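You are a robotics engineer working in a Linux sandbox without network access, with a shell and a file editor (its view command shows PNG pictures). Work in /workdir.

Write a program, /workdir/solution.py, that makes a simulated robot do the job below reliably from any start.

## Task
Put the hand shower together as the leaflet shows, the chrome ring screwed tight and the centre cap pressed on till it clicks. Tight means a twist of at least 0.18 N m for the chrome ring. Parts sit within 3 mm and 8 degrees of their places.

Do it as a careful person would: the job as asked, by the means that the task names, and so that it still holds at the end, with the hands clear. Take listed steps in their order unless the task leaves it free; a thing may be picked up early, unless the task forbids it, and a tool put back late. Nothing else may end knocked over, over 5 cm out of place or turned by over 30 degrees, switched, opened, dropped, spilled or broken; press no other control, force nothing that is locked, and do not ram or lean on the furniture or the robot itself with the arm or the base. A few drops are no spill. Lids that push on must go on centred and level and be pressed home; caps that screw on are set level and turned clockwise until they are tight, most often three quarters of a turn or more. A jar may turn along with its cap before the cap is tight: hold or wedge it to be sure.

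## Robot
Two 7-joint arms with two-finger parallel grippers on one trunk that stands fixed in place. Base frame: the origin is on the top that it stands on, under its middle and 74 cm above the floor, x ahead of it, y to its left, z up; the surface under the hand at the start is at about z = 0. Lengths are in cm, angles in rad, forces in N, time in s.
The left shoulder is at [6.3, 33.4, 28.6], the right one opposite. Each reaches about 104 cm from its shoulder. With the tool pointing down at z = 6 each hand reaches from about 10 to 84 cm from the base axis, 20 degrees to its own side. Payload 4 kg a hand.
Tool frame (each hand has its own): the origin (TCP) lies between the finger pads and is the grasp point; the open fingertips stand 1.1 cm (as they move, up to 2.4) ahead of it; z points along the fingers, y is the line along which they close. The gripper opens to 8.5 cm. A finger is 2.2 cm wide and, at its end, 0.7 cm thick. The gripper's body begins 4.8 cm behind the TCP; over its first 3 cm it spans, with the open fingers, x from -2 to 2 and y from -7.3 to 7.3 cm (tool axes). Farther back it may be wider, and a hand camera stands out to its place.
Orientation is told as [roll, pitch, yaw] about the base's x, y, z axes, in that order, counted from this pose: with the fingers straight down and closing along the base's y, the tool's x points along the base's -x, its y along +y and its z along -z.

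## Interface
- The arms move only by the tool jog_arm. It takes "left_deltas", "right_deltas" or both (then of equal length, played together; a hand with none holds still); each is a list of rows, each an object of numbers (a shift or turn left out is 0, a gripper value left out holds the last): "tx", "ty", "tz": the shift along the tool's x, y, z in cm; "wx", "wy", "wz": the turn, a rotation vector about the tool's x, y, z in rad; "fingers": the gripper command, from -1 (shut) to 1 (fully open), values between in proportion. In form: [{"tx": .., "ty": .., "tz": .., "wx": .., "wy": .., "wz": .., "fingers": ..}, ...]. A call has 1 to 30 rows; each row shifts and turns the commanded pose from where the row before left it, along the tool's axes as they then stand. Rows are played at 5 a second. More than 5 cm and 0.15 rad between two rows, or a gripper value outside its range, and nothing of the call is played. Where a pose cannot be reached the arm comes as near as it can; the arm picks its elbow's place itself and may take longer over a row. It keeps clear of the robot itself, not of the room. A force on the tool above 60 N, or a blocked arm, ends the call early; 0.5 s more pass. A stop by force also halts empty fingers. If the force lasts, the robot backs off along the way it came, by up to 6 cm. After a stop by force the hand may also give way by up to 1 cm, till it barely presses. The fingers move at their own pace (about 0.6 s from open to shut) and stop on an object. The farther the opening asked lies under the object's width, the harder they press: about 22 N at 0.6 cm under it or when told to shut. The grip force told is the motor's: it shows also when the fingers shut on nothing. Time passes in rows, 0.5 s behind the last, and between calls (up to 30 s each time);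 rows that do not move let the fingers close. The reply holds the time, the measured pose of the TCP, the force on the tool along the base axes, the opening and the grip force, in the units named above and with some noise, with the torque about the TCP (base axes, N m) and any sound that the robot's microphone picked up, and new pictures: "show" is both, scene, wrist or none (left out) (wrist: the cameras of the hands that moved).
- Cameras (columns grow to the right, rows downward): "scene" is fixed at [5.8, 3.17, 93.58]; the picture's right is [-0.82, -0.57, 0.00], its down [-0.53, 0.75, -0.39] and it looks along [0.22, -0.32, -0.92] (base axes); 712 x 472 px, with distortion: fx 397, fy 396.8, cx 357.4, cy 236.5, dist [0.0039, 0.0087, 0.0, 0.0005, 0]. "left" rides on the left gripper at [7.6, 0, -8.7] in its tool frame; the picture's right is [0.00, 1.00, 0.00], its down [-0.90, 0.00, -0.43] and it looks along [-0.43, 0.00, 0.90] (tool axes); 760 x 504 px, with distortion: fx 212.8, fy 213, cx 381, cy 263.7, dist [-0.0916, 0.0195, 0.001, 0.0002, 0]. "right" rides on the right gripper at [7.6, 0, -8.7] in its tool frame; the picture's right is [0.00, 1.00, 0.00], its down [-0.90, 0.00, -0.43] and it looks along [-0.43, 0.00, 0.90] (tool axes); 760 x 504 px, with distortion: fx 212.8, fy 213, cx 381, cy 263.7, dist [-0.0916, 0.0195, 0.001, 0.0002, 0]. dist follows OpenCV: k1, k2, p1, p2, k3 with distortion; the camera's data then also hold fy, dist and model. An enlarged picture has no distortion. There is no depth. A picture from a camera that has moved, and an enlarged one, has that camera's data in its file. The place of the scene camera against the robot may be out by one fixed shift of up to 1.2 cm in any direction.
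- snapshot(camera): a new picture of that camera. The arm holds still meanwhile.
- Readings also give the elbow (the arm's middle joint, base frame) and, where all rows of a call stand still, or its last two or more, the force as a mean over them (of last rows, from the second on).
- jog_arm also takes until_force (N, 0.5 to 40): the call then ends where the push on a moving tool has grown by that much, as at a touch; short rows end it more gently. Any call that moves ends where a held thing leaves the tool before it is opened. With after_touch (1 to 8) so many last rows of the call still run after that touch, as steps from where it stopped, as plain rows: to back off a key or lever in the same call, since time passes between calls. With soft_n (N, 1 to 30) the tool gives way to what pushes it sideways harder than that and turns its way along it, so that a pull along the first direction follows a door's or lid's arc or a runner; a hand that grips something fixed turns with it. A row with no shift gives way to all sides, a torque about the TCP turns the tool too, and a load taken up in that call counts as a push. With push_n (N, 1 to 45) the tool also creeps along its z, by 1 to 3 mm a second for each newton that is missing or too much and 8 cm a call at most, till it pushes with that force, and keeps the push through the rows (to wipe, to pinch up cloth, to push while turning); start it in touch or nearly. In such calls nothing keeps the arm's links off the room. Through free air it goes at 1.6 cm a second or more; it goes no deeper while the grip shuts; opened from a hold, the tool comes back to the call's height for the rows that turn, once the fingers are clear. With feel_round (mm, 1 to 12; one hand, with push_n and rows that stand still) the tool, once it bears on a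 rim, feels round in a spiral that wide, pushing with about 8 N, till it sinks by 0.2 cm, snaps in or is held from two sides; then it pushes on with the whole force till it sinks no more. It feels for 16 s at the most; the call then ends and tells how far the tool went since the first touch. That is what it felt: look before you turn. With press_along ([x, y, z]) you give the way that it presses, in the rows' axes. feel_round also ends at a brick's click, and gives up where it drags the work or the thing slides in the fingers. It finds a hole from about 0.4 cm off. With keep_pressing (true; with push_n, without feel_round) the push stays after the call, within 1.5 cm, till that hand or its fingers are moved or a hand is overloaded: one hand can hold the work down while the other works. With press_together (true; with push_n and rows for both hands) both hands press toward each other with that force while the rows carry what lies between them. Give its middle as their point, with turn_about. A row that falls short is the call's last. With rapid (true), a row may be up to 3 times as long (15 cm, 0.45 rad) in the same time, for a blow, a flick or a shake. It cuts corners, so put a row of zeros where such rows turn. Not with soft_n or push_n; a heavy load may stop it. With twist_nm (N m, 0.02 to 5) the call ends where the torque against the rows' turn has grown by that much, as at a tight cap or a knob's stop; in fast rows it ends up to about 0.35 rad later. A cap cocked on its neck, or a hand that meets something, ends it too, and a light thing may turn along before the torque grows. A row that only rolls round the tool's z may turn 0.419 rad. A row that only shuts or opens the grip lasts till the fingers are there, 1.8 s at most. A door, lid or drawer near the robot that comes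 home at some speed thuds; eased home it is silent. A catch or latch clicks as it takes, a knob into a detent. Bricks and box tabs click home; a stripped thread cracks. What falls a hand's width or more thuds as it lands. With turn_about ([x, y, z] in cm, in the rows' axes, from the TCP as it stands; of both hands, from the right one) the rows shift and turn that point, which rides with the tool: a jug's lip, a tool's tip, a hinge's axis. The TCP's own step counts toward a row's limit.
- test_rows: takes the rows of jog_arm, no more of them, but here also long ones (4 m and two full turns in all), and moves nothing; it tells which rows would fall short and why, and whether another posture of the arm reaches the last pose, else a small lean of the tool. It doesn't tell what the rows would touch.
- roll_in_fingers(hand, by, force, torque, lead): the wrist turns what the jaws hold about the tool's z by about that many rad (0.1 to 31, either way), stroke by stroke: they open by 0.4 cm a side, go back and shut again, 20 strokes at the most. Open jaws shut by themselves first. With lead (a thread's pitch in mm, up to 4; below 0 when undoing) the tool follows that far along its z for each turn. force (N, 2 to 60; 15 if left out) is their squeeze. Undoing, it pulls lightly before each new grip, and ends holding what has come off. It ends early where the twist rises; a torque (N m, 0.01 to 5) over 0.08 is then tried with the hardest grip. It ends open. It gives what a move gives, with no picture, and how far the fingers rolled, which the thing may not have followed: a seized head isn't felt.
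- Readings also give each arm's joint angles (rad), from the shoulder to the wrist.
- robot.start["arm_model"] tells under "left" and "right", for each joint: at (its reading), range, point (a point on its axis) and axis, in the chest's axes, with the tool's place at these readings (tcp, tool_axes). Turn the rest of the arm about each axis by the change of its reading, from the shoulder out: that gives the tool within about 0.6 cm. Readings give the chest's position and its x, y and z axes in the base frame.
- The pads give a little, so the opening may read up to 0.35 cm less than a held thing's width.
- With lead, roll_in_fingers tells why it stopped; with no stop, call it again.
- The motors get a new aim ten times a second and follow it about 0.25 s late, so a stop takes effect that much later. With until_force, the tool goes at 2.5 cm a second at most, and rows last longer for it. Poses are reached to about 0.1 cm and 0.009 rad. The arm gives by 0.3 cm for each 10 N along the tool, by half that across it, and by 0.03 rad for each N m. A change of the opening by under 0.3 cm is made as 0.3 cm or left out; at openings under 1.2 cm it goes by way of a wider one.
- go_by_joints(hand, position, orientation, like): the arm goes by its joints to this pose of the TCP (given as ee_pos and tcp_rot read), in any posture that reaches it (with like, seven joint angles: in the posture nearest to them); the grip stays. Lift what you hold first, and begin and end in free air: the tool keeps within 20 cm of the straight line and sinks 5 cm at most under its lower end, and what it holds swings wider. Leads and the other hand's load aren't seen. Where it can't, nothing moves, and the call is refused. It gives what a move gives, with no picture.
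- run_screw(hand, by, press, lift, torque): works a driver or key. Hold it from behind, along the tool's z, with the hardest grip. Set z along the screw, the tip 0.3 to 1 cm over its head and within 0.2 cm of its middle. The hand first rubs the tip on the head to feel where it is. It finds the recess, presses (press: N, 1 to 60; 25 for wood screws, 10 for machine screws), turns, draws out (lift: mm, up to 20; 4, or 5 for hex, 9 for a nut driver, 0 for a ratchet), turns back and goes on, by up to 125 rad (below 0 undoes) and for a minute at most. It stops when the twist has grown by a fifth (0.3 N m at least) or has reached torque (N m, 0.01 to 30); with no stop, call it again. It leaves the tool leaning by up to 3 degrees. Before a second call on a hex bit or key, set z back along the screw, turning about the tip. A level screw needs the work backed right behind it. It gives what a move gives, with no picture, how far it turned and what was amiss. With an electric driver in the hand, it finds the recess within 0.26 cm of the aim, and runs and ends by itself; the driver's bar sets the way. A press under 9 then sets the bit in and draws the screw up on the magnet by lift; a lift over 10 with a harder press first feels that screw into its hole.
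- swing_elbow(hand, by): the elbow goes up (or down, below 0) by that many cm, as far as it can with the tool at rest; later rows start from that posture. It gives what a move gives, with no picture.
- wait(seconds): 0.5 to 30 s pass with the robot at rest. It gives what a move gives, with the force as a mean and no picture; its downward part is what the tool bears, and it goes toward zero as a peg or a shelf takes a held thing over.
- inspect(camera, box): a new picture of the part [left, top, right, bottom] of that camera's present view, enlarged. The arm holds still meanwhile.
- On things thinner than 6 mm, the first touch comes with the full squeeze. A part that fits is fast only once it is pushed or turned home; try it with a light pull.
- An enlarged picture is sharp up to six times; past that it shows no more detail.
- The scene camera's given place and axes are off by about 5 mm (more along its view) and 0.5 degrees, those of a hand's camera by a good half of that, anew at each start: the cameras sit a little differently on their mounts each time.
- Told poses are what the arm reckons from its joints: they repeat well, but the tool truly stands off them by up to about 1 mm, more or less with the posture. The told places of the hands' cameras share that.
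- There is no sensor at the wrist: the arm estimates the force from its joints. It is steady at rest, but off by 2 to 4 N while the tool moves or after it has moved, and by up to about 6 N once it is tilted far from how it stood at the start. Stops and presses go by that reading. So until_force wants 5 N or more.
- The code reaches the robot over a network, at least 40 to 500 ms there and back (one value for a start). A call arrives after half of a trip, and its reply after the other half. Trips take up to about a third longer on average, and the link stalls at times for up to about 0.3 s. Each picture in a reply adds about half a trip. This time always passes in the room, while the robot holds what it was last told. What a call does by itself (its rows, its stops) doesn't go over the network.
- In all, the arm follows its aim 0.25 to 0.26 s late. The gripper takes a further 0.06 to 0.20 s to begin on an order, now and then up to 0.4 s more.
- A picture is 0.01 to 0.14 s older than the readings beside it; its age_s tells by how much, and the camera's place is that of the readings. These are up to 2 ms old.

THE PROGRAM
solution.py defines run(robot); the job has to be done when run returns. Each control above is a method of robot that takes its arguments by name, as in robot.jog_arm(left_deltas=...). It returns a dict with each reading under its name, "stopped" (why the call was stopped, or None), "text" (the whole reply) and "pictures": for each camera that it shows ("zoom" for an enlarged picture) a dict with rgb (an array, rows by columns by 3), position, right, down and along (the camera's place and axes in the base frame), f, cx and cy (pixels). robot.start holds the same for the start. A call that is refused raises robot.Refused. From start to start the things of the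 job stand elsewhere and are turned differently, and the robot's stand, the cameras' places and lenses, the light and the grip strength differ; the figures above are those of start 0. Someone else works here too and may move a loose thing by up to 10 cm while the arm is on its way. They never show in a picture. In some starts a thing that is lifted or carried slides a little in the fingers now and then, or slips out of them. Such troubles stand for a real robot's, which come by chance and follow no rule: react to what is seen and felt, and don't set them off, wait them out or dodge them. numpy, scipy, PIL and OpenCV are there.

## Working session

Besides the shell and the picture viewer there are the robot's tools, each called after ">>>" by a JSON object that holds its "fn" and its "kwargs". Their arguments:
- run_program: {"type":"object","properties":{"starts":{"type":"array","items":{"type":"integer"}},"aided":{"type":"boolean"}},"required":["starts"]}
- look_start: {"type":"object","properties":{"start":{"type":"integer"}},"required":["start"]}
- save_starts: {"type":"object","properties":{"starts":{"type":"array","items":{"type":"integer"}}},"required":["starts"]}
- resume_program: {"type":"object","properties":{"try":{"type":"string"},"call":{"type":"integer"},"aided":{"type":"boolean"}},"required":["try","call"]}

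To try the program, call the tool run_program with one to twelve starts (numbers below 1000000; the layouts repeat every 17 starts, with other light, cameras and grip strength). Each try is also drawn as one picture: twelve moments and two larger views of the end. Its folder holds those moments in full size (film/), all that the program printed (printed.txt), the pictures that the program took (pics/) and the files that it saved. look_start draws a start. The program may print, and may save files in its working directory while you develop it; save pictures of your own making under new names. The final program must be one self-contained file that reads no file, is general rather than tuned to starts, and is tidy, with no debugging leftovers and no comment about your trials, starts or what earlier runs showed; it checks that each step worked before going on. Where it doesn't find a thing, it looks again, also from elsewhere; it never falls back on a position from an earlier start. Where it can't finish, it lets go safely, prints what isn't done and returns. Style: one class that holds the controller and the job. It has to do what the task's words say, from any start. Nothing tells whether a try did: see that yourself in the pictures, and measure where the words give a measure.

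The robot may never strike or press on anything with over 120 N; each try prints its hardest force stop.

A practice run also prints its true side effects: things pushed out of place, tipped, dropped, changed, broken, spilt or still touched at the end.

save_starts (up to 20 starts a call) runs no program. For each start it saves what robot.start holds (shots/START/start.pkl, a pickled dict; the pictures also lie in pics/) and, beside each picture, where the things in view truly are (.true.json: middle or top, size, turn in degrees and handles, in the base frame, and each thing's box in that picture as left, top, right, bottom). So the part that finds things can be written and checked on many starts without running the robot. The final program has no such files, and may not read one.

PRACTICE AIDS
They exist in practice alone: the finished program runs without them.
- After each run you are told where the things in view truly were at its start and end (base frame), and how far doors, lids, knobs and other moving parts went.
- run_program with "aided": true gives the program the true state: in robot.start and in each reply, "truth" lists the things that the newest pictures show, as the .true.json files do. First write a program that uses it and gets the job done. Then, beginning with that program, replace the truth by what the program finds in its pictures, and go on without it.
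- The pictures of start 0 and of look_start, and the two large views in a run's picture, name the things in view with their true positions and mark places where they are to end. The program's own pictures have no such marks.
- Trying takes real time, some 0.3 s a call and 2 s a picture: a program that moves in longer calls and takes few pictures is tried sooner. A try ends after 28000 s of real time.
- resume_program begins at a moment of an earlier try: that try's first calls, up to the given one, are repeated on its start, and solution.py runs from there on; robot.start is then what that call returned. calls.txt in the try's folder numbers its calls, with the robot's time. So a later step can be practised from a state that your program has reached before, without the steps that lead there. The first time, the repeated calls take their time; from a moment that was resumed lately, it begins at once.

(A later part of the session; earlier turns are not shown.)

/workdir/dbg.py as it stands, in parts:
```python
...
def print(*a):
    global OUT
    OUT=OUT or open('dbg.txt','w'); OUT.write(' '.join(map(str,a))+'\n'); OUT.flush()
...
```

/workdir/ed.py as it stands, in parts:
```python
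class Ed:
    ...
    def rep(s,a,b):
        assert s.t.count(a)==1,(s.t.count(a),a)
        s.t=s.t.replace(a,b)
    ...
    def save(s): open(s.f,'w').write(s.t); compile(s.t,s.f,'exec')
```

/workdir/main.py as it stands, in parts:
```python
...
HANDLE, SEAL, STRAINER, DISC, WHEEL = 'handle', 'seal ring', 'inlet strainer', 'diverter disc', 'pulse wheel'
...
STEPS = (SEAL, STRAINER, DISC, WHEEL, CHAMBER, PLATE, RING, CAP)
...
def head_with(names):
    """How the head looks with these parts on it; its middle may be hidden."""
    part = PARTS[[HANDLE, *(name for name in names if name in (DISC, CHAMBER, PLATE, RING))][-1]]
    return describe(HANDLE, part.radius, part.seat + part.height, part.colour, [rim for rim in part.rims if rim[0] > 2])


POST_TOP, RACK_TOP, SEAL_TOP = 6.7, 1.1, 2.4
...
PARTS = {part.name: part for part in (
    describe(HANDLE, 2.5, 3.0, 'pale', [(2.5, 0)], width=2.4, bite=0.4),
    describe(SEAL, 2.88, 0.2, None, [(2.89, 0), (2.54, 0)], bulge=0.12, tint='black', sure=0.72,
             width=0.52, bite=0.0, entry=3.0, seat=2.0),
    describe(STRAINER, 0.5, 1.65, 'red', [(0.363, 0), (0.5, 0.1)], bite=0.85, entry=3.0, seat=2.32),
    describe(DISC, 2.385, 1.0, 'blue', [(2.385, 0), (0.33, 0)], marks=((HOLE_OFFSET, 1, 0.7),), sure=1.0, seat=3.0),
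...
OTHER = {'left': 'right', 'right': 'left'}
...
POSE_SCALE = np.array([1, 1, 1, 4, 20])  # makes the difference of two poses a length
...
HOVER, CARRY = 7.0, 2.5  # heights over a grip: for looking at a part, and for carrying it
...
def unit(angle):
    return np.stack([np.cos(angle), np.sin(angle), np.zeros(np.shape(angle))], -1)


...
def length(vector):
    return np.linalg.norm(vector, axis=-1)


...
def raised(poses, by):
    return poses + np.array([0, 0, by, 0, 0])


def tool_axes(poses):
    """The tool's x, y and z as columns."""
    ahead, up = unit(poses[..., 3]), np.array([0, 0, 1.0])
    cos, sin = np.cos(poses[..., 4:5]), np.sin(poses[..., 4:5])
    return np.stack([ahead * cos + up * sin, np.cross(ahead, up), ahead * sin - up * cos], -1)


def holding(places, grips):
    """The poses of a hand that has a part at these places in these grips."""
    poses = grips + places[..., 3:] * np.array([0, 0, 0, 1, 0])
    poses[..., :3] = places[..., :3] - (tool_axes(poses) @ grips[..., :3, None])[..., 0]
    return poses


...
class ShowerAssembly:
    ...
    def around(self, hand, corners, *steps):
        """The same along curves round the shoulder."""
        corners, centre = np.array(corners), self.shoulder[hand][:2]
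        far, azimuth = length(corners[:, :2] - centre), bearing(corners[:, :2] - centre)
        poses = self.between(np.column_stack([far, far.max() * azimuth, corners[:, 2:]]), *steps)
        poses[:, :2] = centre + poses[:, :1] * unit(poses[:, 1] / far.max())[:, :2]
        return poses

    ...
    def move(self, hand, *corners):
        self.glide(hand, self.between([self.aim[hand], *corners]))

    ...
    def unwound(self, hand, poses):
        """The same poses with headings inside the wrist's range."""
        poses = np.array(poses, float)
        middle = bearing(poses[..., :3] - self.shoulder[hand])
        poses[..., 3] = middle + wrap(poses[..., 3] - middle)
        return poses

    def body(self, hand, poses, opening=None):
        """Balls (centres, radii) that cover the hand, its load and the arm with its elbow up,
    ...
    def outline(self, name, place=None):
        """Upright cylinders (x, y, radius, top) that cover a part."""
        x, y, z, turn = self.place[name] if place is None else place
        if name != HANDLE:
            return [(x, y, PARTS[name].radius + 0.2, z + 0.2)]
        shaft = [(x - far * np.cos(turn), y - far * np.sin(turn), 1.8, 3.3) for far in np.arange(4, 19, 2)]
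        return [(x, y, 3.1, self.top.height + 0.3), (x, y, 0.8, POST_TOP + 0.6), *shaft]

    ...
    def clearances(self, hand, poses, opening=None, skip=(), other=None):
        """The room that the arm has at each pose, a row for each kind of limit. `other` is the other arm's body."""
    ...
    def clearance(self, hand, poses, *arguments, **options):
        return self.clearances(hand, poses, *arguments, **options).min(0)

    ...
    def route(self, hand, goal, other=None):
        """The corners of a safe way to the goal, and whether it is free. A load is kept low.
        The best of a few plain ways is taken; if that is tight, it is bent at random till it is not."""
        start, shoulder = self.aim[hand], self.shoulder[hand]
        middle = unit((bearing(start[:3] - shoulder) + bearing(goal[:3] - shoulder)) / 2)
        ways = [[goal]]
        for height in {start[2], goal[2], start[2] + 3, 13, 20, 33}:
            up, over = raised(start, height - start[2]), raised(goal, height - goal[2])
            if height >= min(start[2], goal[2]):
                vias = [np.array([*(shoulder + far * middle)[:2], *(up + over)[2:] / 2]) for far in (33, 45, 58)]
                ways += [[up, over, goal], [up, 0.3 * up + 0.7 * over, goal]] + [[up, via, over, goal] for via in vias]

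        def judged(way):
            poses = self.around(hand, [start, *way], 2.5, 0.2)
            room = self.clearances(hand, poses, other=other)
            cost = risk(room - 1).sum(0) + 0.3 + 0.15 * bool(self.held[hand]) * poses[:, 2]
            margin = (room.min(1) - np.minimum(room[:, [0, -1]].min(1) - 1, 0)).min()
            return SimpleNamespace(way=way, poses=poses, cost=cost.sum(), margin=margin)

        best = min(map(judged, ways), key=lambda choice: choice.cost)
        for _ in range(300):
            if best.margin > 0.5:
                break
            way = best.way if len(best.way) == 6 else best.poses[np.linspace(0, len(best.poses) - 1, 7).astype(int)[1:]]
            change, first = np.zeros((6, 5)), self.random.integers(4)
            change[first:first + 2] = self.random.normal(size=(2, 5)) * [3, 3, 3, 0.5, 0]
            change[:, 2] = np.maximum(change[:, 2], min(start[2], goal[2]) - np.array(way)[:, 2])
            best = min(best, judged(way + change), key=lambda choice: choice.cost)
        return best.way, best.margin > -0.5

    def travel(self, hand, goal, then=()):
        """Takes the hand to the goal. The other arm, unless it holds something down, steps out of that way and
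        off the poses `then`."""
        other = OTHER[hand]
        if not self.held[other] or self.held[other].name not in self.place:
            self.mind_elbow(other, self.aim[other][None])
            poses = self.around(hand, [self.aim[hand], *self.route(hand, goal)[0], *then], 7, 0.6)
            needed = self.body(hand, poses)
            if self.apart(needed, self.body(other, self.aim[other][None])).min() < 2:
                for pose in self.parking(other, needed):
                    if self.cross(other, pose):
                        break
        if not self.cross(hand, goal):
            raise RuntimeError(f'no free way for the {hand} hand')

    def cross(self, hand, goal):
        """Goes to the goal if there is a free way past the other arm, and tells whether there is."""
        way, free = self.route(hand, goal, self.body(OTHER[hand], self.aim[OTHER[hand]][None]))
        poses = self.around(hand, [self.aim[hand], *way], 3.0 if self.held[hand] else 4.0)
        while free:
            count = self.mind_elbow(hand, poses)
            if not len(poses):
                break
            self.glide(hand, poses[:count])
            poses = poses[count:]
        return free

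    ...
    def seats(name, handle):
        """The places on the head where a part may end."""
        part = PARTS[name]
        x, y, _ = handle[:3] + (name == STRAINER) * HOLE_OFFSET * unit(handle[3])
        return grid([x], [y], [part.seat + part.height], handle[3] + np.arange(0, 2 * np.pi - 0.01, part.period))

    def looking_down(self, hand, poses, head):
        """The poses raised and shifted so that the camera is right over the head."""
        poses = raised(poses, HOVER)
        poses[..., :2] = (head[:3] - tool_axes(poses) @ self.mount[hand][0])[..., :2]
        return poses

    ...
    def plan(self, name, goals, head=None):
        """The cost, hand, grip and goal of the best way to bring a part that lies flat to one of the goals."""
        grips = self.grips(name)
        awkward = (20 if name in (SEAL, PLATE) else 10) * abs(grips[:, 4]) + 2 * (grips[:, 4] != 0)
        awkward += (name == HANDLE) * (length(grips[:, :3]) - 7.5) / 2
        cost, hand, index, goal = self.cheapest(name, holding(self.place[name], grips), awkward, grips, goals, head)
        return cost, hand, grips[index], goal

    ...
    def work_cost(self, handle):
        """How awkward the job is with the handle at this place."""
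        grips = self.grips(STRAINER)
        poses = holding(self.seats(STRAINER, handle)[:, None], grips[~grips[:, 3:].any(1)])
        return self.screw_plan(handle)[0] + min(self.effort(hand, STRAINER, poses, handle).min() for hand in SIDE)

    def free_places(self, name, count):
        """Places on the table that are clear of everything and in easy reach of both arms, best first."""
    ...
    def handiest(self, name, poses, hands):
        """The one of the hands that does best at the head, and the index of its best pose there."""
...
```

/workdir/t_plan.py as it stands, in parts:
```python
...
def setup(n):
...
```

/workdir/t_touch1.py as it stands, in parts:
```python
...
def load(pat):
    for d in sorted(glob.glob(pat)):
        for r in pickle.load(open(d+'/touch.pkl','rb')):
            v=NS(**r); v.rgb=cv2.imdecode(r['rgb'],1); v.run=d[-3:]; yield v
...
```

View /workdir/v/a.png

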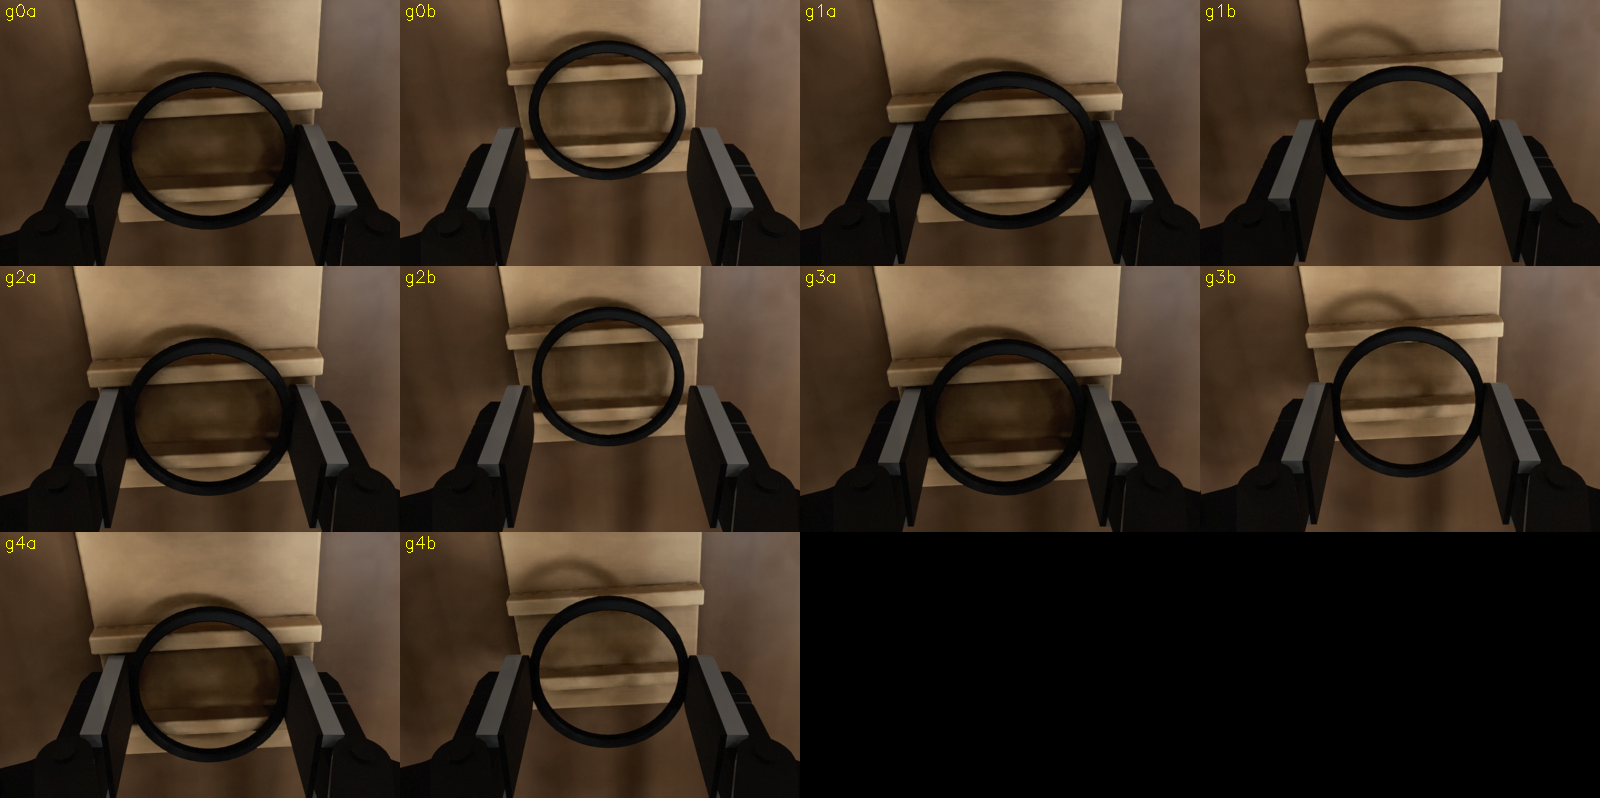

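```bash
cd /workdir && cp main.py solution.py && python3 - <<'E'
import glob,re,collections,os
C=collections.defaultdict(list); N=0
for d in sorted(glob.glob('runs/0[3-7]*_start*')):
    f=d+'/dbg.txt' if os.path.exists(d+'/dbg.txt') else d+'/printed.txt'
    if not os.path.exists(f): continue
    t=open(f).read(); N+=1
    if 'DROP' in t: continue
    for l in t.split('\n'):
        m=re.search(r'Mishap: the (.*?) (slipped|has shifted)',l)
        if m: C[m.group(1),m.group(2)].append(d[5:].replace('_start','/')+('t' if 'travel' in l else 'l' if 'lift' in l else 'm' if '<' in l else '?'))
    # handle moved while a part is carried
    cur=None
    for l in t.split('\n'):
        m=re.search(r'=== fit (.*)',l)
        if m: cur=m.group(1)
        if 'locate_head handle' in l and 'None' in l: C['head lost',cur].append(d[5:].replace('_start','/'))
        m=re.search(r'  sight (.*?) \[.*None',l)
        if m: C['moved',m.group(1)].append(d[5:].replace('_start','/'))
print(N)
for k in sorted(C,key=str): print(k,len(C[k]),' '.join(C[k]))
E
grep -h "SLIP" runs/*/dbg.txt | cut -c1-120 | sort -k4,5 | head -60
```

```text
229
('centre cap', 'slipped') 1 039/49t
('chrome ring', 'has shifted') 5 039/47m 043/105? 046/122m 050/4m 068/159m
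('chrome ring', 'slipped') 5 036/56? 039/47l 039/57l 048/126t 064/145l
('diverter disc', 'has shifted') 5 043/103? 048/123m 052/144? 054/145? 063/146?
('diverter disc', 'slipped') 8 034/45t 036/49? 036/54? 043/106? 048/123l 052/144? 054/150? 064/145t
('handle', 'slipped') 4 033/16l 033/8l 034/37l 044/102l
('head lost', 'centre cap') 1 049/3
('head lost', 'inlet strainer') 3 050/2 050/6 050/6
('head lost', 'nozzle plate') 1 050/7
('head lost', 'pulse wheel') 1 050/5
('head lost', 'seal ring') 18 046/113 046/117 049/132 050/132 050/2 050/2 050/6 051/0 051/113 051/3 051/4 051/4 051/7 051/7 051/8 060/147 068/165 069/158
('inlet strainer', 'slipped') 6 046/112t 052/141? 052/141? 064/150t 065/150? 065/150?
('moved', 'chrome ring') 2 046/116 048/123
('moved', 'inlet strainer') 2 030/6 046/117
('moved', 'nozzle plate') 1 033/11
('moved', 'pulse wheel') 12 030/13 033/0 033/0 033/0 033/0 033/0 033/0 033/0 033/0 033/8 033/8 050/6
('nozzle plate', 'slipped') 17 033/11m 034/45t 036/47? 036/47? 036/49? 036/49? 043/101? 043/102? 046/120m 046/120m 046/120m 052/141? 054/145? 054/155? 054/155? 066/135l 068/159m
('pulse wheel', 'has shifted') 3 039/47m 043/111? 054/148?
('pulse wheel', 'slipped') 2 048/129t 068/164t
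('seal ring', 'has shifted') 16 036/51? 043/104? 044/104m 046/112m 046/115m 046/121m 048/132m 050/2m 052/138? 054/155? 068/166m 071/172? 073/163m 073/163m 073/175m 073/175m
('seal ring', 'slipped') 29 030/10t 030/4t 033/6l 036/46? 036/51? 036/51? 036/54? 039/54t 043/109? 043/110? 043/111? 046/122l 048/83m 050/6t 050/6t 051/0t 051/4t 051/4t 052/138? 052/144? 054/155? 059/150t 059/150t 060/154l 060/154l 064/150m 064/154m 068/162t 071/175?
('spray chamber', 'has shifted') 1 048/125m
('spray chamber', 'slipped') 7 030/10l 033/11t 039/47t 043/105? 048/126t 052/138? 069/167t
[153 t238] SLIP centre cap [ 47.63 -15.3    8.4    0.79   0.05] since grip 3.5 s
[401 t613] SLIP centre cap [76.48 -9.95  8.62  0.22  0.3 ] since grip 3.0 s
[365 t562] SLIP chrome ring [43.33  2.    5.87 -1.31  0.  ] since grip 7.0 s
[389 t623] SLIP chrome ring [23.13  8.84  4.92 -1.56 -0.6 ] since grip 1.2 s
[396 t685] SLIP chrome ring [35.6   0.96  5.96  0.78  0.  ] since grip 1.6 s
[528 t780] SLIP chrome ring [48.12  8.17  5.92  0.79  0.  ] since grip 1.4 s
[647 t1028] SLIP chrome ring [35.54  1.03  6.02  0.79  0.  ] since grip 1.3 s
[176 t292] SLIP diverter disc [26.36 -0.76  7.9   0.83  0.  ] since grip 3.5 s
[210 t288] SLIP diverter disc [ 24.15 -12.14  16.6   -0.28   0.  ] since grip 17.6 s
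[242 t430] SLIP diverter disc [22.79  7.84  7.28  1.26  0.  ] since grip 6.0 s
[100 t160] SLIP handle [ 19.05 -15.5    5.39  -1.68   0.  ] since grip 1.3 s
[107 t130] SLIP handle [ 23.04 -15.49   5.29  -2.16   0.  ] since grip 1.3 s
[109 t145] SLIP handle [ 21.16 -19.07   5.36  -0.88   0.  ] since grip 1.4 s
[99 t157] SLIP handle [ 16.7  -26.9    5.61   1.53  -0.3 ] since grip 1.6 s
[137 t246] SLIP inlet strainer [ 32.68 -17.48  12.72  -1.93   0.  ] since grip 3.4 s
[222 t284] SLIP inlet strainer [20.87 -5.54  8.27  0.2  -0.15] since grip 2.8 s
[1024 t1756] SLIP nozzle plate [43.2   0.4   6.19 -2.19 -0.15] since grip 1.0 s
[264 t382] SLIP nozzle plate [51.85 -8.87  9.33 -0.79  0.  ] since grip 6.5 s
[266 t383] SLIP nozzle plate [ 27.93 -15.97  12.71  -1.02   0.  ] since grip 5.2 s
[280 t448] SLIP nozzle plate [65.38  0.78  8.58  0.74  0.  ] since grip 26.7 s
[282 t465] SLIP nozzle plate [ 25.86 -15.72  14.48  -0.55   0.  ] since grip 4.2 s
[329 t490] SLIP nozzle plate [51.71 -8.76 11.45 -0.79  0.  ] since grip 5.4 s
[385 t580] SLIP nozzle plate [51.78 -8.85  9.42 -0.79  0.  ] since grip 5.1 s
[591 t956] SLIP nozzle plate [19.48  0.58 11.73  2.6   0.03] since grip 4.1 s
[719 t1105] SLIP nozzle plate [ 34.56 -10.55   6.92   1.89   0.6 ] since grip 3.6 s
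[190 t268] SLIP pulse wheel [ 32.6  -20.47   8.16  -0.69   0.  ] since grip 3.9 s
[230 t366] SLIP pulse wheel [16.95 -9.4   7.73 -1.37  0.  ] since grip 2.4 s
[101 t132] SLIP seal ring [43.8  17.29  6.08  1.05  0.  ] since grip 0.9 s
[101 t174] SLIP seal ring [29.47 -5.06  7.02  1.15  0.  ] since grip 11.9 s
[102 t131] SLIP seal ring [24.79 -3.65 10.01 -0.79  0.  ] since grip 3.0 s
[102 t134] SLIP seal ring [27.81 20.74  9.06  1.26  0.51] since grip 20.8 s
[104 t134] SLIP seal ring [35.47  9.69  8.29  1.26  0.  ] since grip 3.3 s
[110 t152] SLIP seal ring [69.55 -1.94  7.73  0.56  0.15] since grip 2.5 s
[110 t204] SLIP seal ring [17.93  6.02 12.96  0.52  0.  ] since grip 4.2 s
[111 t145] SLIP seal ring [49.57 -7.37  5.75  1.04  0.  ] since grip 12.7 s
[111 t192] SLIP seal ring [50.87 15.74 11.29  0.72  0.  ] since grip 13.2 s
[114 t189] SLIP seal ring [ 41.87 -14.76  12.98   0.64   0.  ] since grip 44.6 s
[115 t158] SLIP seal ring [18.81 16.25  6.08  1.31  0.  ] since grip 1.3 s
[123 t179] SLIP seal ring [ 24.39 -14.2   13.04   1.05   0.  ] since grip 5.6 s
[127 t223] SLIP seal ring [27.68 -0.09 13.03  1.26  0.  ] since grip 4.5 s
[140 t187] SLIP seal ring [38.72  9.35 11.5   0.78  0.  ] since grip 2.8 s
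[146 t199] SLIP seal ring [34.4  14.54 13.04  1.3   0.  ] since grip 3.2 s
[153 t207] SLIP seal ring [37.67 37.   13.5  -1.01  0.  ] since grip 14.2 s
[165 t300] SLIP seal ring [30.33  0.35 13.07  1.03  0.  ] since grip 3.4 s
[178 t240] SLIP seal ring [43.78 17.56  6.17  1.05  0.  ] since grip 1.1 s
[96 t120] SLIP seal ring [16.92 10.86  6.16  1.31  0.  ] since grip 0.8 s
[224 t330] SLIP spray chamber [ 19.87 -12.64   8.46  -2.24   0.  ] since grip 4.4 s
[231 t402] SLIP spray chamber [46.48 -9.3   7.21 -0.26  0.  ] since grip 3.3 s
[272 t422] SLIP spray chamber [56.13  0.05  5.6  -1.2   0.6 ] since grip 8.1 s
[402 t600] SLIP spray chamber [49.82 -0.62  7.55  0.48  0.  ] since grip 2.6 s
[498 t810] SLIP spray chamber [42.49 -3.47 13.11  0.2   0.06] since grip 2.7 s
```

```bash
cd /workdir && cat t_plan.py; cat lay.py | head -60; ls shots | tr '\n' ' '; nproc
```

```text
import pickle,numpy as np,time,sys
from types import SimpleNamespace as NS
from main import *
from lay import truth
def setup(n):
    s=pickle.load(open(f'/workdir/shots/{n}/start.pkl','rb')); A=ShowerAssembly(NS(start=s))
    A.map_room([A.view(p) for p in s['pictures'].values()])
    for k,t in truth(n).items():
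        c=np.array(t['centre']); a=np.radians(t['yaw'])
        if k=='shower handle': A.place[HANDLE]=np.array([*(c-8.05*unit(a))[:2],3,a+np.pi])
        elif k!='leaflet': A.place[k]=np.array([*c[:2],PARTS[k].height+1.1*(k in(SEAL,PLATE)),a+np.pi*(k==DISC)])
    A.rack=[A.place[k][:2] for k in (SEAL,PLATE)]
    return A
if __name__=='__main__':
  for n in map(int,sys.argv[1:]) if sys.argv[1:] else range(17):
    A=setup(n); t0=time.time(); c=A.work_cost(A.place[HANDLE]); sp=A.screw_plan(A.place[HANDLE])
    print(f'--- {n} head',A.place[HANDLE].round(1),'work %.1f screw %.1f %s span %.1f'%(c,sp[0],sp[1],sp[2][0,3]-sp[2][1,3]),sp[3].round(2),'%.2fs'%(time.time()-t0))
    if c>=8:
        goals=A.free_places(HANDLE,60); costs=np.array([A.work_cost(g) for g in goals]); goals=goals[costs<costs.min()+2]
        d,h,g,goal=A.plan(HANDLE,goals)
        print('   move: min work %.1f detour %.1f'%(costs.min(),d),h,g.round(2),goal.round(1),'%.1fs'%(time.time()-t0))
        if costs.min()+d/4+3<c: A.place[HANDLE]=goal
    out=[]
    for name in STEPS:
        c,h,g,_=A.plan(name,A.seats(name,A.place[HANDLE]),A.place[HANDLE]); s='%s %s %.1f l%.2f'%(name.split()[-1][:4] if name!=SEAL else 'seal',h[0],c,g[4])
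        if c>12:
            spots=A.free_places(name,5); d,h,g,spot=A.plan(name,spots); s+=' [stage %s %.1f l%.2f'%(h[0],d,g[4])
            if d+6<c:
                A.place[name]=spot
                c,h,g,_=A.plan(name,A.seats(name,A.place[HANDLE]),A.place[HANDLE]); s+=' then %s %.1f'%(h[0],c)
            s+=']'
        out.append(s); del A.place[name]
    print('   ',' | '.join(out),'%.1fs'%(time.time()-t0))
import json,glob,numpy as np,cv2,pickle
def truth(n):
    T={}
    for f in glob.glob(f'/workdir/shots/{n}/pics/*.true.json'):
        j=json.load(open(f))
        for t in (j if isinstance(j,list) else j.get('things',j)): T[t['name']]=t
    return T
if __name__=='__main__':
    print(open('shots/0/pics/000_scene.true.json').read()[:700])
    ims=[]
    col={'seal ring':(0,0,0),'inlet strainer':(0,0,255),'diverter disc':(255,0,0),'pulse wheel':(0,140,255),'spray chamber':(0,160,0),'nozzle plate':(180,180,180),'chrome ring':(90,90,90),'centre cap':(120,0,120)}
    for n in range(17):
        T=truth(n); im=np.full((330,390,3),255,np.uint8)
        P=lambda x,y:(int(195-y*2.7),int(290-x*2.7))
        for y in(-33.4,33.4): cv2.circle(im,P(6.3,y),22,(200,200,200),-1); cv2.circle(im,P(6.3,y),int(73*2.7),(225,225,225),1)
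        cv2.circle(im,P(0,0),12,(100,100,100),-1)
        for k,t in T.items():
            c=np.array(t['centre']); a=np.radians(t['yaw']); u=np.array([np.cos(a),np.sin(a),0]); v=np.array([-u[1],u[0],0])
            if k=='leaflet':
                cv2.polylines(im,[np.array([P(*(c+21*i*u+9.65*j*v)[:2]) for i,j in((1,1),(1,-1),(-1,-1),(-1,1))])],True,(0,100,100),1); cv2.line(im,P(*(c+21*u-9.65*v)[:2]),P(*(c-21*u-9.65*v)[:2]),(0,100,100),3)
            elif k=='shower handle':
                cv2.circle(im,P(*(c-8.05*u)[:2]),8,(200,100,200),-1); cv2.line(im,P(*(c-8*u)[:2]),P(*(c+11*u)[:2]),(200,100,200),6)
            else: cv2.circle(im,P(*c[:2]),max(3,int(t['size'][0]*1.35)),col[k],-1)
        cv2.putText(im,f'{n} ({len(T)})',(5,20),0,.6,(0,0,0),1); cv2.rectangle(im,(0,0),(389,329),(0,0,0),1); ims.append(im)
    ims+=[ims[0]*0+255]*3
    cv2.imwrite('v/a.png',np.vstack([np.hstack(ims[i*5:i*5+5]) for i in range(4)]))
    s=pickle.load(open('shots/0/start.pkl','rb')); print(s.keys()); print(json.dumps(s['arm_model'],default=lambda a:np.asarray(a).tolist()))
0 1 10 11 12 13 14 15 16 17 18 19 2 20 21 22 23 24 25 26 27 28 29 3 30 31 32 33 4 5 54 57 6 64 65 66 67 68 69 7 70 71 72 73 74 75 76 77 78 79 8 80 81 82 83 9 2
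```

```bash
cd /workdir && cat > t_carry.py <<'E'
import sys,pickle,os
from t_plan import *
np.set_printoptions(precision=1,suppress=True,linewidth=220)
cache=pickle.load(open('handles.pkl','rb')) if os.path.exists('handles.pkl') else {}
S={k:[] for k in STEPS}
for n in range(17):
    A=setup(n)
    if n not in cache:
        c=A.work_cost(A.place[HANDLE]); cache[n]=A.place[HANDLE]
        if c>=8:
            goals=A.free_places(HANDLE,60); costs=np.array([A.work_cost(g) for g in goals]); goals=goals[costs<costs.min()+1.5]
            d,h,g,goal=A.plan(HANDLE,goals)
            if costs.min()+d/4+3<c: cache[n]=goal
    A.place[HANDLE]=cache[n].copy(); H=A.place[HANDLE]
    for name in STEPS:
        part=PARTS[name]
        c,hand,g,_=A.plan(name,A.seats(name,H),H)
        if c>12:
            d,h,g1,spot=A.plan(name,A.free_places(name,5))
            if d+6<c: A.place[name]=spot; c,hand,g,_=A.plan(name,A.seats(name,H),H)
        pose=A.unwound(hand,holding(A.place[name],g)); load=NS(name=name,width=part.width,grip=g,balls=[])
        for x,y,radius,_ in A.outline(name):
            middle=np.array([x,y,A.place[name][2]-part.height+radius/2])
            load.balls+=[(*c_,radius/2) for c_ in (middle+radius/2*unit(np.arange(6)*np.pi/3)-pose[:3])@tool_axes(pose)]
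        off=pose[2]-(A.place[name][2]-part.height)
        del A.place[name]; A.held[hand]=load; A.aim[hand]=raised(pose,CARRY); A.state[hand+'_width']=part.width
        poses=holding(A.seats(name,H),g); i=A.handiest(name,poses,[hand])[1]; p=A.unwound(hand,poses[i])
        goal=A.looking_down(hand,raised(p,getattr(part,'hover',HOVER)),H) if hasattr(part,'hover') else A.looking_down(hand,p,H)
        way,free=A.route(hand,goal); P=A.around(hand,[A.aim[hand],*way],3.0)
        room=A.clearances(hand,P); z=P[:,2]-off
        S[name].append((c,len(P),z.mean(),z.max(),(z>5).sum(),room[0].min(),room.min(),free))
        if name in sys.argv[1:]: print(n,hand,'cost %.1f room %.1f'%(c,room[0].min()),z)
        A.held[hand]=None; A.done.append(name); A.top=head_with(A.done)
pickle.dump(cache,open('handles.pkl','wb'))
for k,v in S.items():
    v=np.array(v,float); print('%-15s cost %.1f max %.1f rows %.1f mean z %.1f max z %.1f (worst %.1f) rows>5 %.1f room mean %.1f min %.1f all %.1f free %d'%(k,v[:,0].mean(),v[:,0].max(),*v[:,1:4].mean(0),v[:,3].max(),v[:,4].mean(),v[:,5].mean(),v[:,5].min(),v[:,6].min(),v[:,7].sum()))
E
time python3 t_carry.py "seal ring"
```

```text
0 left cost 1.2 room 2.8 [4.2 4.8 5.4 6.  6.6 7.2 7.8 8.4 9.  9. ]
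1 left cost 1.3 room 2.9 [4.4 5.1 5.9 6.7 7.5 8.2 9.  9. ]
2 right cost 6.4 room 2.7 [4.2 4.8 5.4 6.  6.6 7.2 7.8 8.4 9.  9. ]
3 right cost 1.9 room 3.2 [ 5.9  8.2 10.5 10.5 10.5 10.5 10.5 10.5 10.5 10.5 10.5 10.5 10.5 10.5 10.5 10.5 10.5 10.5  9.   9. ]
4 left cost 1.2 room 2.8 [4.2 4.8 5.4 6.  6.6 7.2 7.8 8.4 9.  9. ]
5 right cost 1.8 room 2.0 [6.6 6.6 6.6 6.6 6.6 6.6 6.6 6.6 6.6 6.6 6.6 6.6 7.1 7.6 8.  8.5 9.  9. ]
6 right cost 2.1 room 2.3 [3.9 4.1 4.4 4.7 4.9 5.2 5.5 5.8 6.  6.3 6.6 6.8 7.1 7.4 7.7 7.9 8.2 8.5 8.7 9.  9. ]
7 right cost 1.4 room 3.2 [6.3 9.  9.  9.  9.  9.  9.  9.  9.  9.  9.  9.  9.  9.  9.  9.  9.  9.  9. ]
8 right cost 2.4 room 2.6 [ 5.9  8.2 10.5 10.5 10.5 10.5 10.5 10.5 10.5 10.5 10.5 10.5 10.5 10.5 10.5 10.3 10.   9.8  9.5  9.3  9.   9. ]
9 right cost 4.4 room 1.4 [ 5.9  8.2 10.5 10.5 10.5 10.5 10.5 10.5 10.5 10.5 10.5 10.5 10.5 10.5 10.1  9.8  9.4  9.   9. ]
10 right cost 3.4 room 3.3 [6.3 9.  9.  9.  9.  9.  9.  9.  9.  9.  9.  9.  9.  9.  9.  9.  9.  9.  9.  9.  9.  9.  9.  9.  9.  9.  9.  9.  9.  9.  9.  9.  9.  9. ]
11 left cost 1.4 room 2.5 [4.  4.4 4.8 5.3 5.7 6.1 6.5 6.9 7.3 7.8 8.2 8.6 9.  9. ]
12 left cost 0.9 room 3.2 [ 5.2  7.8 10.5 10.5 10.5 10.5 10.5 10.5 10.5 10.5 10.5 10.5 10.5  9.   9. ]
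13 right cost 10.9 room 2.4 [3.9 4.1 4.4 4.6 4.9 5.1 5.4 5.7 5.9 6.2 6.4 6.7 6.9 7.2 7.5 7.7 8.  8.2 8.5 8.7 9.  9. ]
14 right cost 1.9 room 3.2 [ 5.9  8.2 10.5 10.5 10.5 10.5 10.5 10.5 10.5 10.5 10.5 10.5 10.5 10.5 10.5 10.5 10.5  9.   9. ]
15 right cost 1.7 room 2.8 [4.2 4.8 5.4 6.  6.6 7.2 7.8 8.4 9.  9. ]
16 left cost 1.2 room 2.6 [6.3 9.  9.  9.  9.  9.  9.  9.  9.  9.  9. ]
seal ring       cost 2.7 max 10.9 rows 16.6 mean z 8.1 max z 9.4 (worst 10.5) rows>5 15.3 room mean 2.7 min 1.4 all 1.4 free 17
inlet strainer  cost 2.4 max 5.5 rows 15.6 mean z 7.4 max z 9.3 (worst 9.3) rows>5 13.2 room mean 3.6 min 1.6 all 1.3 free 17
diverter disc   cost 2.7 max 10.0 rows 18.6 mean z 6.8 max z 10.0 (worst 10.7) rows>5 12.8 room mean 3.4 min 1.2 all 1.2 free 17
pulse wheel     cost 1.2 max 2.3 rows 11.8 mean z 7.8 max z 11.0 (worst 11.0) rows>5 9.2 room mean 3.8 min 1.7 all 1.7 free 17
spray chamber   cost 1.5 max 7.2 rows 14.8 mean z 8.6 max z 11.0 (worst 11.0) rows>5 12.5 room mean 3.5 min 1.5 all 1.5 free 17
nozzle plate    cost 1.1 max 1.8 rows 13.9 mean z 8.6 max z 12.3 (worst 12.3) rows>5 12.3 room mean 3.0 min 1.5 all 1.5 free 17
chrome ring     cost 1.9 max 5.8 rows 17.2 mean z 8.2 max z 9.8 (worst 9.9) rows>5 15.0 room mean 3.0 min 1.5 all 1.5 free 17
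centre cap      cost 1.5 max 4.8 rows 13.8 mean z 8.5 max z 13.0 (worst 13.0) rows>5 10.9 room mean 3.0 min 1.5 all 1.5 free 17
real	1m0.712s
user	0m59.602s
sys	0m1.451s
```

```bash
cd /workdir && cat ed.py && python3 - <<'E'
from ed import Ed
e=Ed()
e.rep('''    part.period = 2 * np.pi''','''    part.hover = max(part.entry + 2.2, POST_TOP + 0.6) - part.seat  # this far over its seat it clears the post
    part.period = 2 * np.pi''')
e.rep('''        """The poses raised and shifted so that the camera is right over the head."""
        poses = raised(poses, HOVER)
''','''        """The poses shifted so that the camera is right over the head."""
        poses = poses.copy()
''')
e.rep('''        needed = [poses, raised(poses, HOVER)] + ([] if head is None else [self.looking_down(hand, poses, head)])
''','''        needed = [poses, raised(poses, HOVER)]
        needed += [] if head is None else [self.looking_down(hand, raised(poses, PARTS[name].hover), head)]
''')
e.rep('''            self.travel(hand, self.looking_down(hand, pose, self.place[HANDLE]), [raised(pose, HOVER), pose])
''','''            over = raised(pose, PARTS[load.name].hover)
            self.travel(hand, self.looking_down(hand, over, self.place[HANDLE]), [raised(pose, HOVER), pose])
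''')
e.rep('''        self.move(hand, raised(pose, HOVER), raised(pose, max(part.entry + 2.2, POST_TOP + 0.6) - part.seat))
''','''        self.move(hand, raised(pose, part.hover))
''')
e.rep('''        stands = [raised(pose, HOVER)] * (name not in (SEAL, STRAINER)) + [self.looking_down(hand, pose, head)]
''','''        pose = raised(pose, HOVER)
        stands = [pose] * (name not in (SEAL, STRAINER)) + [self.looking_down(hand, pose, head)]
''')
e.save()
E
python3 t_carry.py "seal ring"
```

```text
class Ed:
    def __init__(s,f='/workdir/main.py'): s.f=f; s.t=open(f).read()
    def rep(s,a,b):
        assert s.t.count(a)==1,(s.t.count(a),a)
        s.t=s.t.replace(a,b)
    def span(s,a,b,new):
        assert s.t.count(a)==1,(s.t.count(a),a)
        i=s.t.index(a); j=s.t.index(b,i) if b else len(s.t)
        s.t=s.t[:i]+new+s.t[j:]
    def save(s): open(s.f,'w').write(s.t); compile(s.t,s.f,'exec')
0 left cost 1.2 room 2.6 [4.1 4.5 5.  5.4 5.9 6.4 6.8 7.3 7.3]
1 left cost 1.3 room 2.7 [4.1 4.7 5.2 5.7 6.2 6.8 7.3 7.3]
2 right cost 6.4 room 2.4 [4.  4.4 4.8 5.2 5.7 6.1 6.5 6.9 7.3 7.3]
3 right cost 1.9 room 3.2 [ 5.9  8.2 10.5 10.5 10.5 10.5 10.5 10.5 10.5 10.5 10.5 10.5 10.5 10.5 10.5 10.5 10.5 10.5  8.9  7.3  7.3]
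4 left cost 1.2 room 2.4 [4.  4.4 4.8 5.2 5.7 6.1 6.5 6.9 7.3 7.3]
5 right cost 1.8 room 1.9 [5.4 7.3 7.3 7.3 7.3 7.3 7.3 7.3 7.3 7.3 7.3 7.3 7.3 7.3 7.3 7.3 7.3 7.3 7.3]
6 right cost 2.1 room 2.0 [3.8 4.  4.2 4.3 4.5 4.7 4.9 5.1 5.3 5.4 5.6 5.8 6.  6.2 6.4 6.6 6.7 6.9 7.1 7.3 7.3]
7 right cost 1.4 room 2.2 [5.4 7.3 7.3 7.3 7.3 7.3 7.3 7.3 7.3 7.3 7.3 7.3 7.3 7.3 7.3 7.3 7.3 7.3 7.3]
8 right cost 2.4 room 3.2 [ 5.9  8.2 10.5 10.5 10.5 10.5 10.5 10.5 10.5 10.5 10.5 10.5 10.5 10.5 10.5 10.5 10.5 10.5 10.5 10.5  8.9  7.3  7.3]
9 right cost 4.4 room 1.4 [ 5.9  8.2 10.5 10.5 10.5 10.5 10.5 10.5 10.5 10.5 10.5 10.5 10.5 10.5 10.5 10.5 10.5 10.5 10.5  8.9  7.3  7.3]
10 right cost 3.4 room 3.2 [ 5.9  8.2 10.5 10.5 10.5 10.5 10.5 10.5 10.5 10.5 10.5 10.5 10.5 10.5 10.5 10.5 10.5 10.5 10.5 10.5 10.5 10.5 10.5 10.5 10.5 10.5 10.5 10.5 10.5 10.5 10.5 10.5  8.9  7.3  7.3]
11 left cost 1.4 room 2.4 [3.9 4.2 4.5 4.7 5.  5.3 5.6 5.9 6.2 6.4 6.7 7.  7.3 7.3]
12 left cost 0.9 room 2.9 [ 5.2  7.8 10.5 10.5 10.5 10.5 10.5 10.5 10.5 10.5  9.4  8.4  7.3  7.3]
13 right cost 10.9 room 2.0 [3.8 4.  4.1 4.3 4.5 4.7 4.8 5.  5.2 5.4 5.5 5.7 5.9 6.1 6.2 6.4 6.6 6.8 6.9 7.1 7.3 7.3]
14 right cost 1.9 room 3.2 [ 5.9  8.2 10.5 10.5 10.5 10.5 10.5 10.5 10.5 10.5 10.5 10.5 10.5 10.5 10.5 10.5 10.5  8.9  7.3  7.3]
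15 right cost 1.7 room 2.6 [4.  4.4 4.8 5.2 5.7 6.1 6.5 6.9 7.3 7.3]
16 left cost 1.2 room 2.5 [5.4 7.3 7.3 7.3 7.3 7.3 7.3 7.3 7.3 7.3 7.3 7.3 7.3]
seal ring       cost 2.7 max 10.9 rows 17.1 mean z 7.4 max z 8.4 (worst 10.5) rows>5 15.2 room mean 2.5 min 1.4 all 1.4 free 17
inlet strainer  cost 2.5 max 5.5 rows 13.8 mean z 5.9 max z 7.4 (worst 9.7) rows>5 9.7 room mean 3.0 min 1.5 all 1.5 free 17
diverter disc   cost 2.6 max 10.0 rows 19.1 mean z 6.5 max z 9.0 (worst 10.7) rows>5 13.1 room mean 3.2 min 1.6 all 1.6 free 17
pulse wheel     cost 1.2 max 2.3 rows 12.8 mean z 7.0 max z 9.2 (worst 10.5) rows>5 9.4 room mean 3.5 min 2.0 all 2.0 free 17
spray chamber   cost 1.5 max 7.7 rows 15.9 mean z 7.8 max z 8.7 (worst 10.7) rows>5 15.1 room mean 3.3 min 1.5 all 1.5 free 17
nozzle plate    cost 1.1 max 1.8 rows 15.9 mean z 8.1 max z 9.3 (worst 10.8) rows>5 14.8 room mean 2.8 min 1.6 all 1.6 free 17
chrome ring     cost 1.9 max 5.8 rows 18.2 mean z 7.5 max z 8.7 (worst 9.5) rows>5 16.0 room mean 2.3 min 1.4 all 1.4 free 17
centre cap      cost 1.4 max 4.8 rows 17.2 mean z 8.1 max z 9.5 (worst 10.1) rows>5 14.8 room mean 3.0 min 1.8 all 1.8 free 17
```

```bash
cd /workdir && python3 - <<'E'
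from ed import Ed
e=Ed()
e.rep('''        way, free = self.route(hand, goal, self.body(OTHER[hand], self.aim[OTHER[hand]][None]))
        poses = self.around(hand, [self.aim[hand], *way], 3.0 if self.held[hand] else 4.0)
''','''        other = self.body(OTHER[hand], self.aim[OTHER[hand]][None])
        way, free = self.route(hand, goal, other)
        poses = self.around(hand, [self.aim[hand], *way], 3.0 if self.held[hand] else 4.0)
        if self.held[hand]:
            poses = self.kept_low(hand, poses, other)
''')
e.rep('''"""The corners of a safe way to the goal, and whether it is free. A load is kept low.
''','''"""The corners of a safe way to the goal, and whether it is free.
''')
e.rep('''    def travel(self, hand, goal, then=()):
''','''    def kept_low(self, hand, poses, other):
        """The same way, sunk as far as there is room, so that a load which slips does not fall far.
        It stays as it is at both ends, and near the head, which may have been moved."""
        poses = np.vstack([self.aim[hand], poses])
        floor, free = poses[:, 2].copy(), np.arange(len(poses)) % (len(poses) - 1) > 0
        if HANDLE in self.place:
            free &= length(poses[:, :2] - self.place[HANDLE][:2]) > 12
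        for drop in np.arange(0.5, 9, 0.5):
            sunk = raised(poses, -drop)
            free &= (sunk[:, 2] > poses[[0, -1], 2].min() - 0.5) & (self.clearance(hand, sunk, other=other) > 1.7)
            floor[free] = sunk[free, 2]
        along = np.cumsum(length(np.diff(poses, axis=0, prepend=poses[:1]) * POSE_SCALE * [1, 1, 0, 1, 1]))
        poses[:, 2] = np.minimum(poses[:, 2], (floor - 0.7 * abs(along - along[:, None])).max(1))
        return poses[1:]

    def travel(self, hand, goal, then=()):
''')
e.save()
s=open('t_carry.py').read()
s=s.replace("        room=A.clearances","        P0=P; t0=time.time(); P=A.kept_low(hand,P,None); dt=time.time()-t0; assert length(np.diff(P[:,:3],axis=0)).max()<4.9 and np.allclose(P[-1],goal),(P,goal)\n        room=A.clearances")
s=s.replace("print(n,hand,'cost","print(n,hand,'%.2fs'%dt,'cost")
open('t_carry.py','w').write(s)
E
python3 t_carry.py "seal ring"
```

```text
0 left 0.01s cost 1.2 room 1.8 [3.6 3.5 4.  4.  5.9 6.4 6.8 7.3 7.3]
1 left 0.01s cost 1.3 room 1.8 [3.1 3.7 3.7 3.7 4.9 6.8 7.3 7.3]
2 right 0.01s cost 6.4 room 2.1 [3.5 3.9 3.8 5.2 5.7 6.1 6.5 6.9 7.3 7.3]
3 right 0.02s cost 1.9 room 1.8 [ 3.6  3.6  3.6  3.6  3.5  3.5  5.1  6.9  8.7 10.5 10.5 10.5 10.5 10.5 10.5 10.5 10.5 10.5  8.9  7.3  7.3]
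4 left 0.01s cost 1.2 room 1.9 [3.5 3.4 3.3 3.8 5.7 6.1 6.5 6.9 7.3 7.3]
5 right 0.01s cost 1.8 room 1.9 [3.6 3.6 3.6 3.3 3.8 3.3 3.3 3.3 3.8 5.6 7.3 7.3 7.3 7.3 7.3 7.3 7.3 7.3 7.3]
6 right 0.02s cost 2.1 room 1.7 [3.3 3.5 3.7 3.8 3.5 3.7 3.4 3.6 3.3 3.4 3.1 3.3 3.5 4.2 5.4 6.6 6.7 6.9 7.1 7.3 7.3]
7 right 0.01s cost 1.4 room 2.2 [3.6 3.6 3.6 3.3 3.3 3.3 3.3 3.7 5.5 7.3 7.3 7.3 7.3 7.3 7.3 7.3 7.3 7.3 7.3]
8 right 0.02s cost 2.4 room 1.7 [ 3.6  3.6  3.6  3.6  3.5  3.5  3.5  5.1  7.   8.8 10.5 10.5 10.5 10.5 10.5 10.5 10.5 10.5 10.5 10.5  8.9  7.3  7.3]
9 right 0.02s cost 4.4 room 1.4 [ 5.9  8.2 10.5 10.5  8.8  7.   5.4  7.2  8.8 10.5 10.5 10.5 10.5 10.5 10.5 10.5 10.5 10.5 10.5  8.9  7.3  7.3]
10 right 0.02s cost 3.4 room 1.7 [ 3.6  3.6  3.6  3.6  3.5  3.5  3.5  3.5  3.5  3.5  3.5  3.5  3.5  3.5  3.5  3.5  4.3  5.9  7.5  9.  10.5 10.5 10.5 10.5 10.5 10.5 10.5 10.5 10.5 10.5 10.5 10.5  8.9  7.3  7.3]
11 left 0.01s cost 1.4 room 1.7 [3.4 3.7 4.  3.7 3.5 3.8 3.6 3.4 4.6 6.4 6.7 7.  7.3 7.3]
12 left 0.01s cost 0.9 room 2.9 [ 5.2  6.5  6.5  6.5  8.5 10.5 10.5 10.5 10.5 10.5  9.4  8.4  7.3  7.3]
13 right 0.02s cost 10.9 room 1.7 [3.3 3.5 3.1 3.3 3.5 3.2 3.3 3.5 3.2 3.4 3.5 5.2 5.9 6.1 6.2 6.4 6.6 6.8 6.9 7.1 7.3 7.3]
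14 right 0.01s cost 1.9 room 1.8 [ 3.6  3.6  3.6  3.6  3.5  4.7  6.7  8.6 10.5 10.5 10.5 10.5 10.5 10.5 10.5 10.5 10.5  8.9  7.3  7.3]
15 right 0.01s cost 1.7 room 1.8 [3.5 3.9 3.8 3.7 3.2 3.6 5.  6.9 7.3 7.3]
16 left 0.01s cost 1.2 room 2.5 [5.4 5.4 5.4 7.3 7.3 7.3 7.3 7.3 7.3 7.3 7.3 7.3 7.3]
seal ring       cost 2.7 max 10.9 rows 17.1 mean z 6.2 max z 8.4 (worst 10.5) rows>5 10.6 room mean 1.9 min 1.4 all 1.4 free 17
inlet strainer  cost 2.5 max 5.5 rows 13.8 mean z 5.1 max z 7.4 (worst 9.7) rows>5 7.2 room mean 2.6 min 1.5 all 1.5 free 17
diverter disc   cost 2.6 max 10.0 rows 19.1 mean z 5.5 max z 9.0 (worst 10.7) rows>5 10.0 room mean 2.6 min 1.6 all 1.6 free 17
pulse wheel     cost 1.2 max 2.3 rows 12.8 mean z 6.1 max z 9.2 (worst 10.5) rows>5 7.5 room mean 3.4 min 1.8 all 1.7 free 17
spray chamber   cost 1.5 max 7.7 rows 15.9 mean z 6.5 max z 8.7 (worst 10.7) rows>5 11.2 room mean 2.8 min 1.5 all 1.5 free 17
nozzle plate    cost 1.1 max 1.8 rows 15.9 mean z 6.8 max z 9.3 (worst 10.8) rows>5 10.4 room mean 2.5 min 1.6 all 1.6 free 17
chrome ring     cost 1.9 max 5.8 rows 18.2 mean z 6.0 max z 8.7 (worst 9.5) rows>5 10.0 room mean 2.2 min 1.4 all 1.4 free 17
centre cap      cost 1.4 max 4.8 rows 17.2 mean z 6.5 max z 9.5 (worst 10.1) rows>5 10.9 room mean 2.6 min 1.7 all 1.7 free 17
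```

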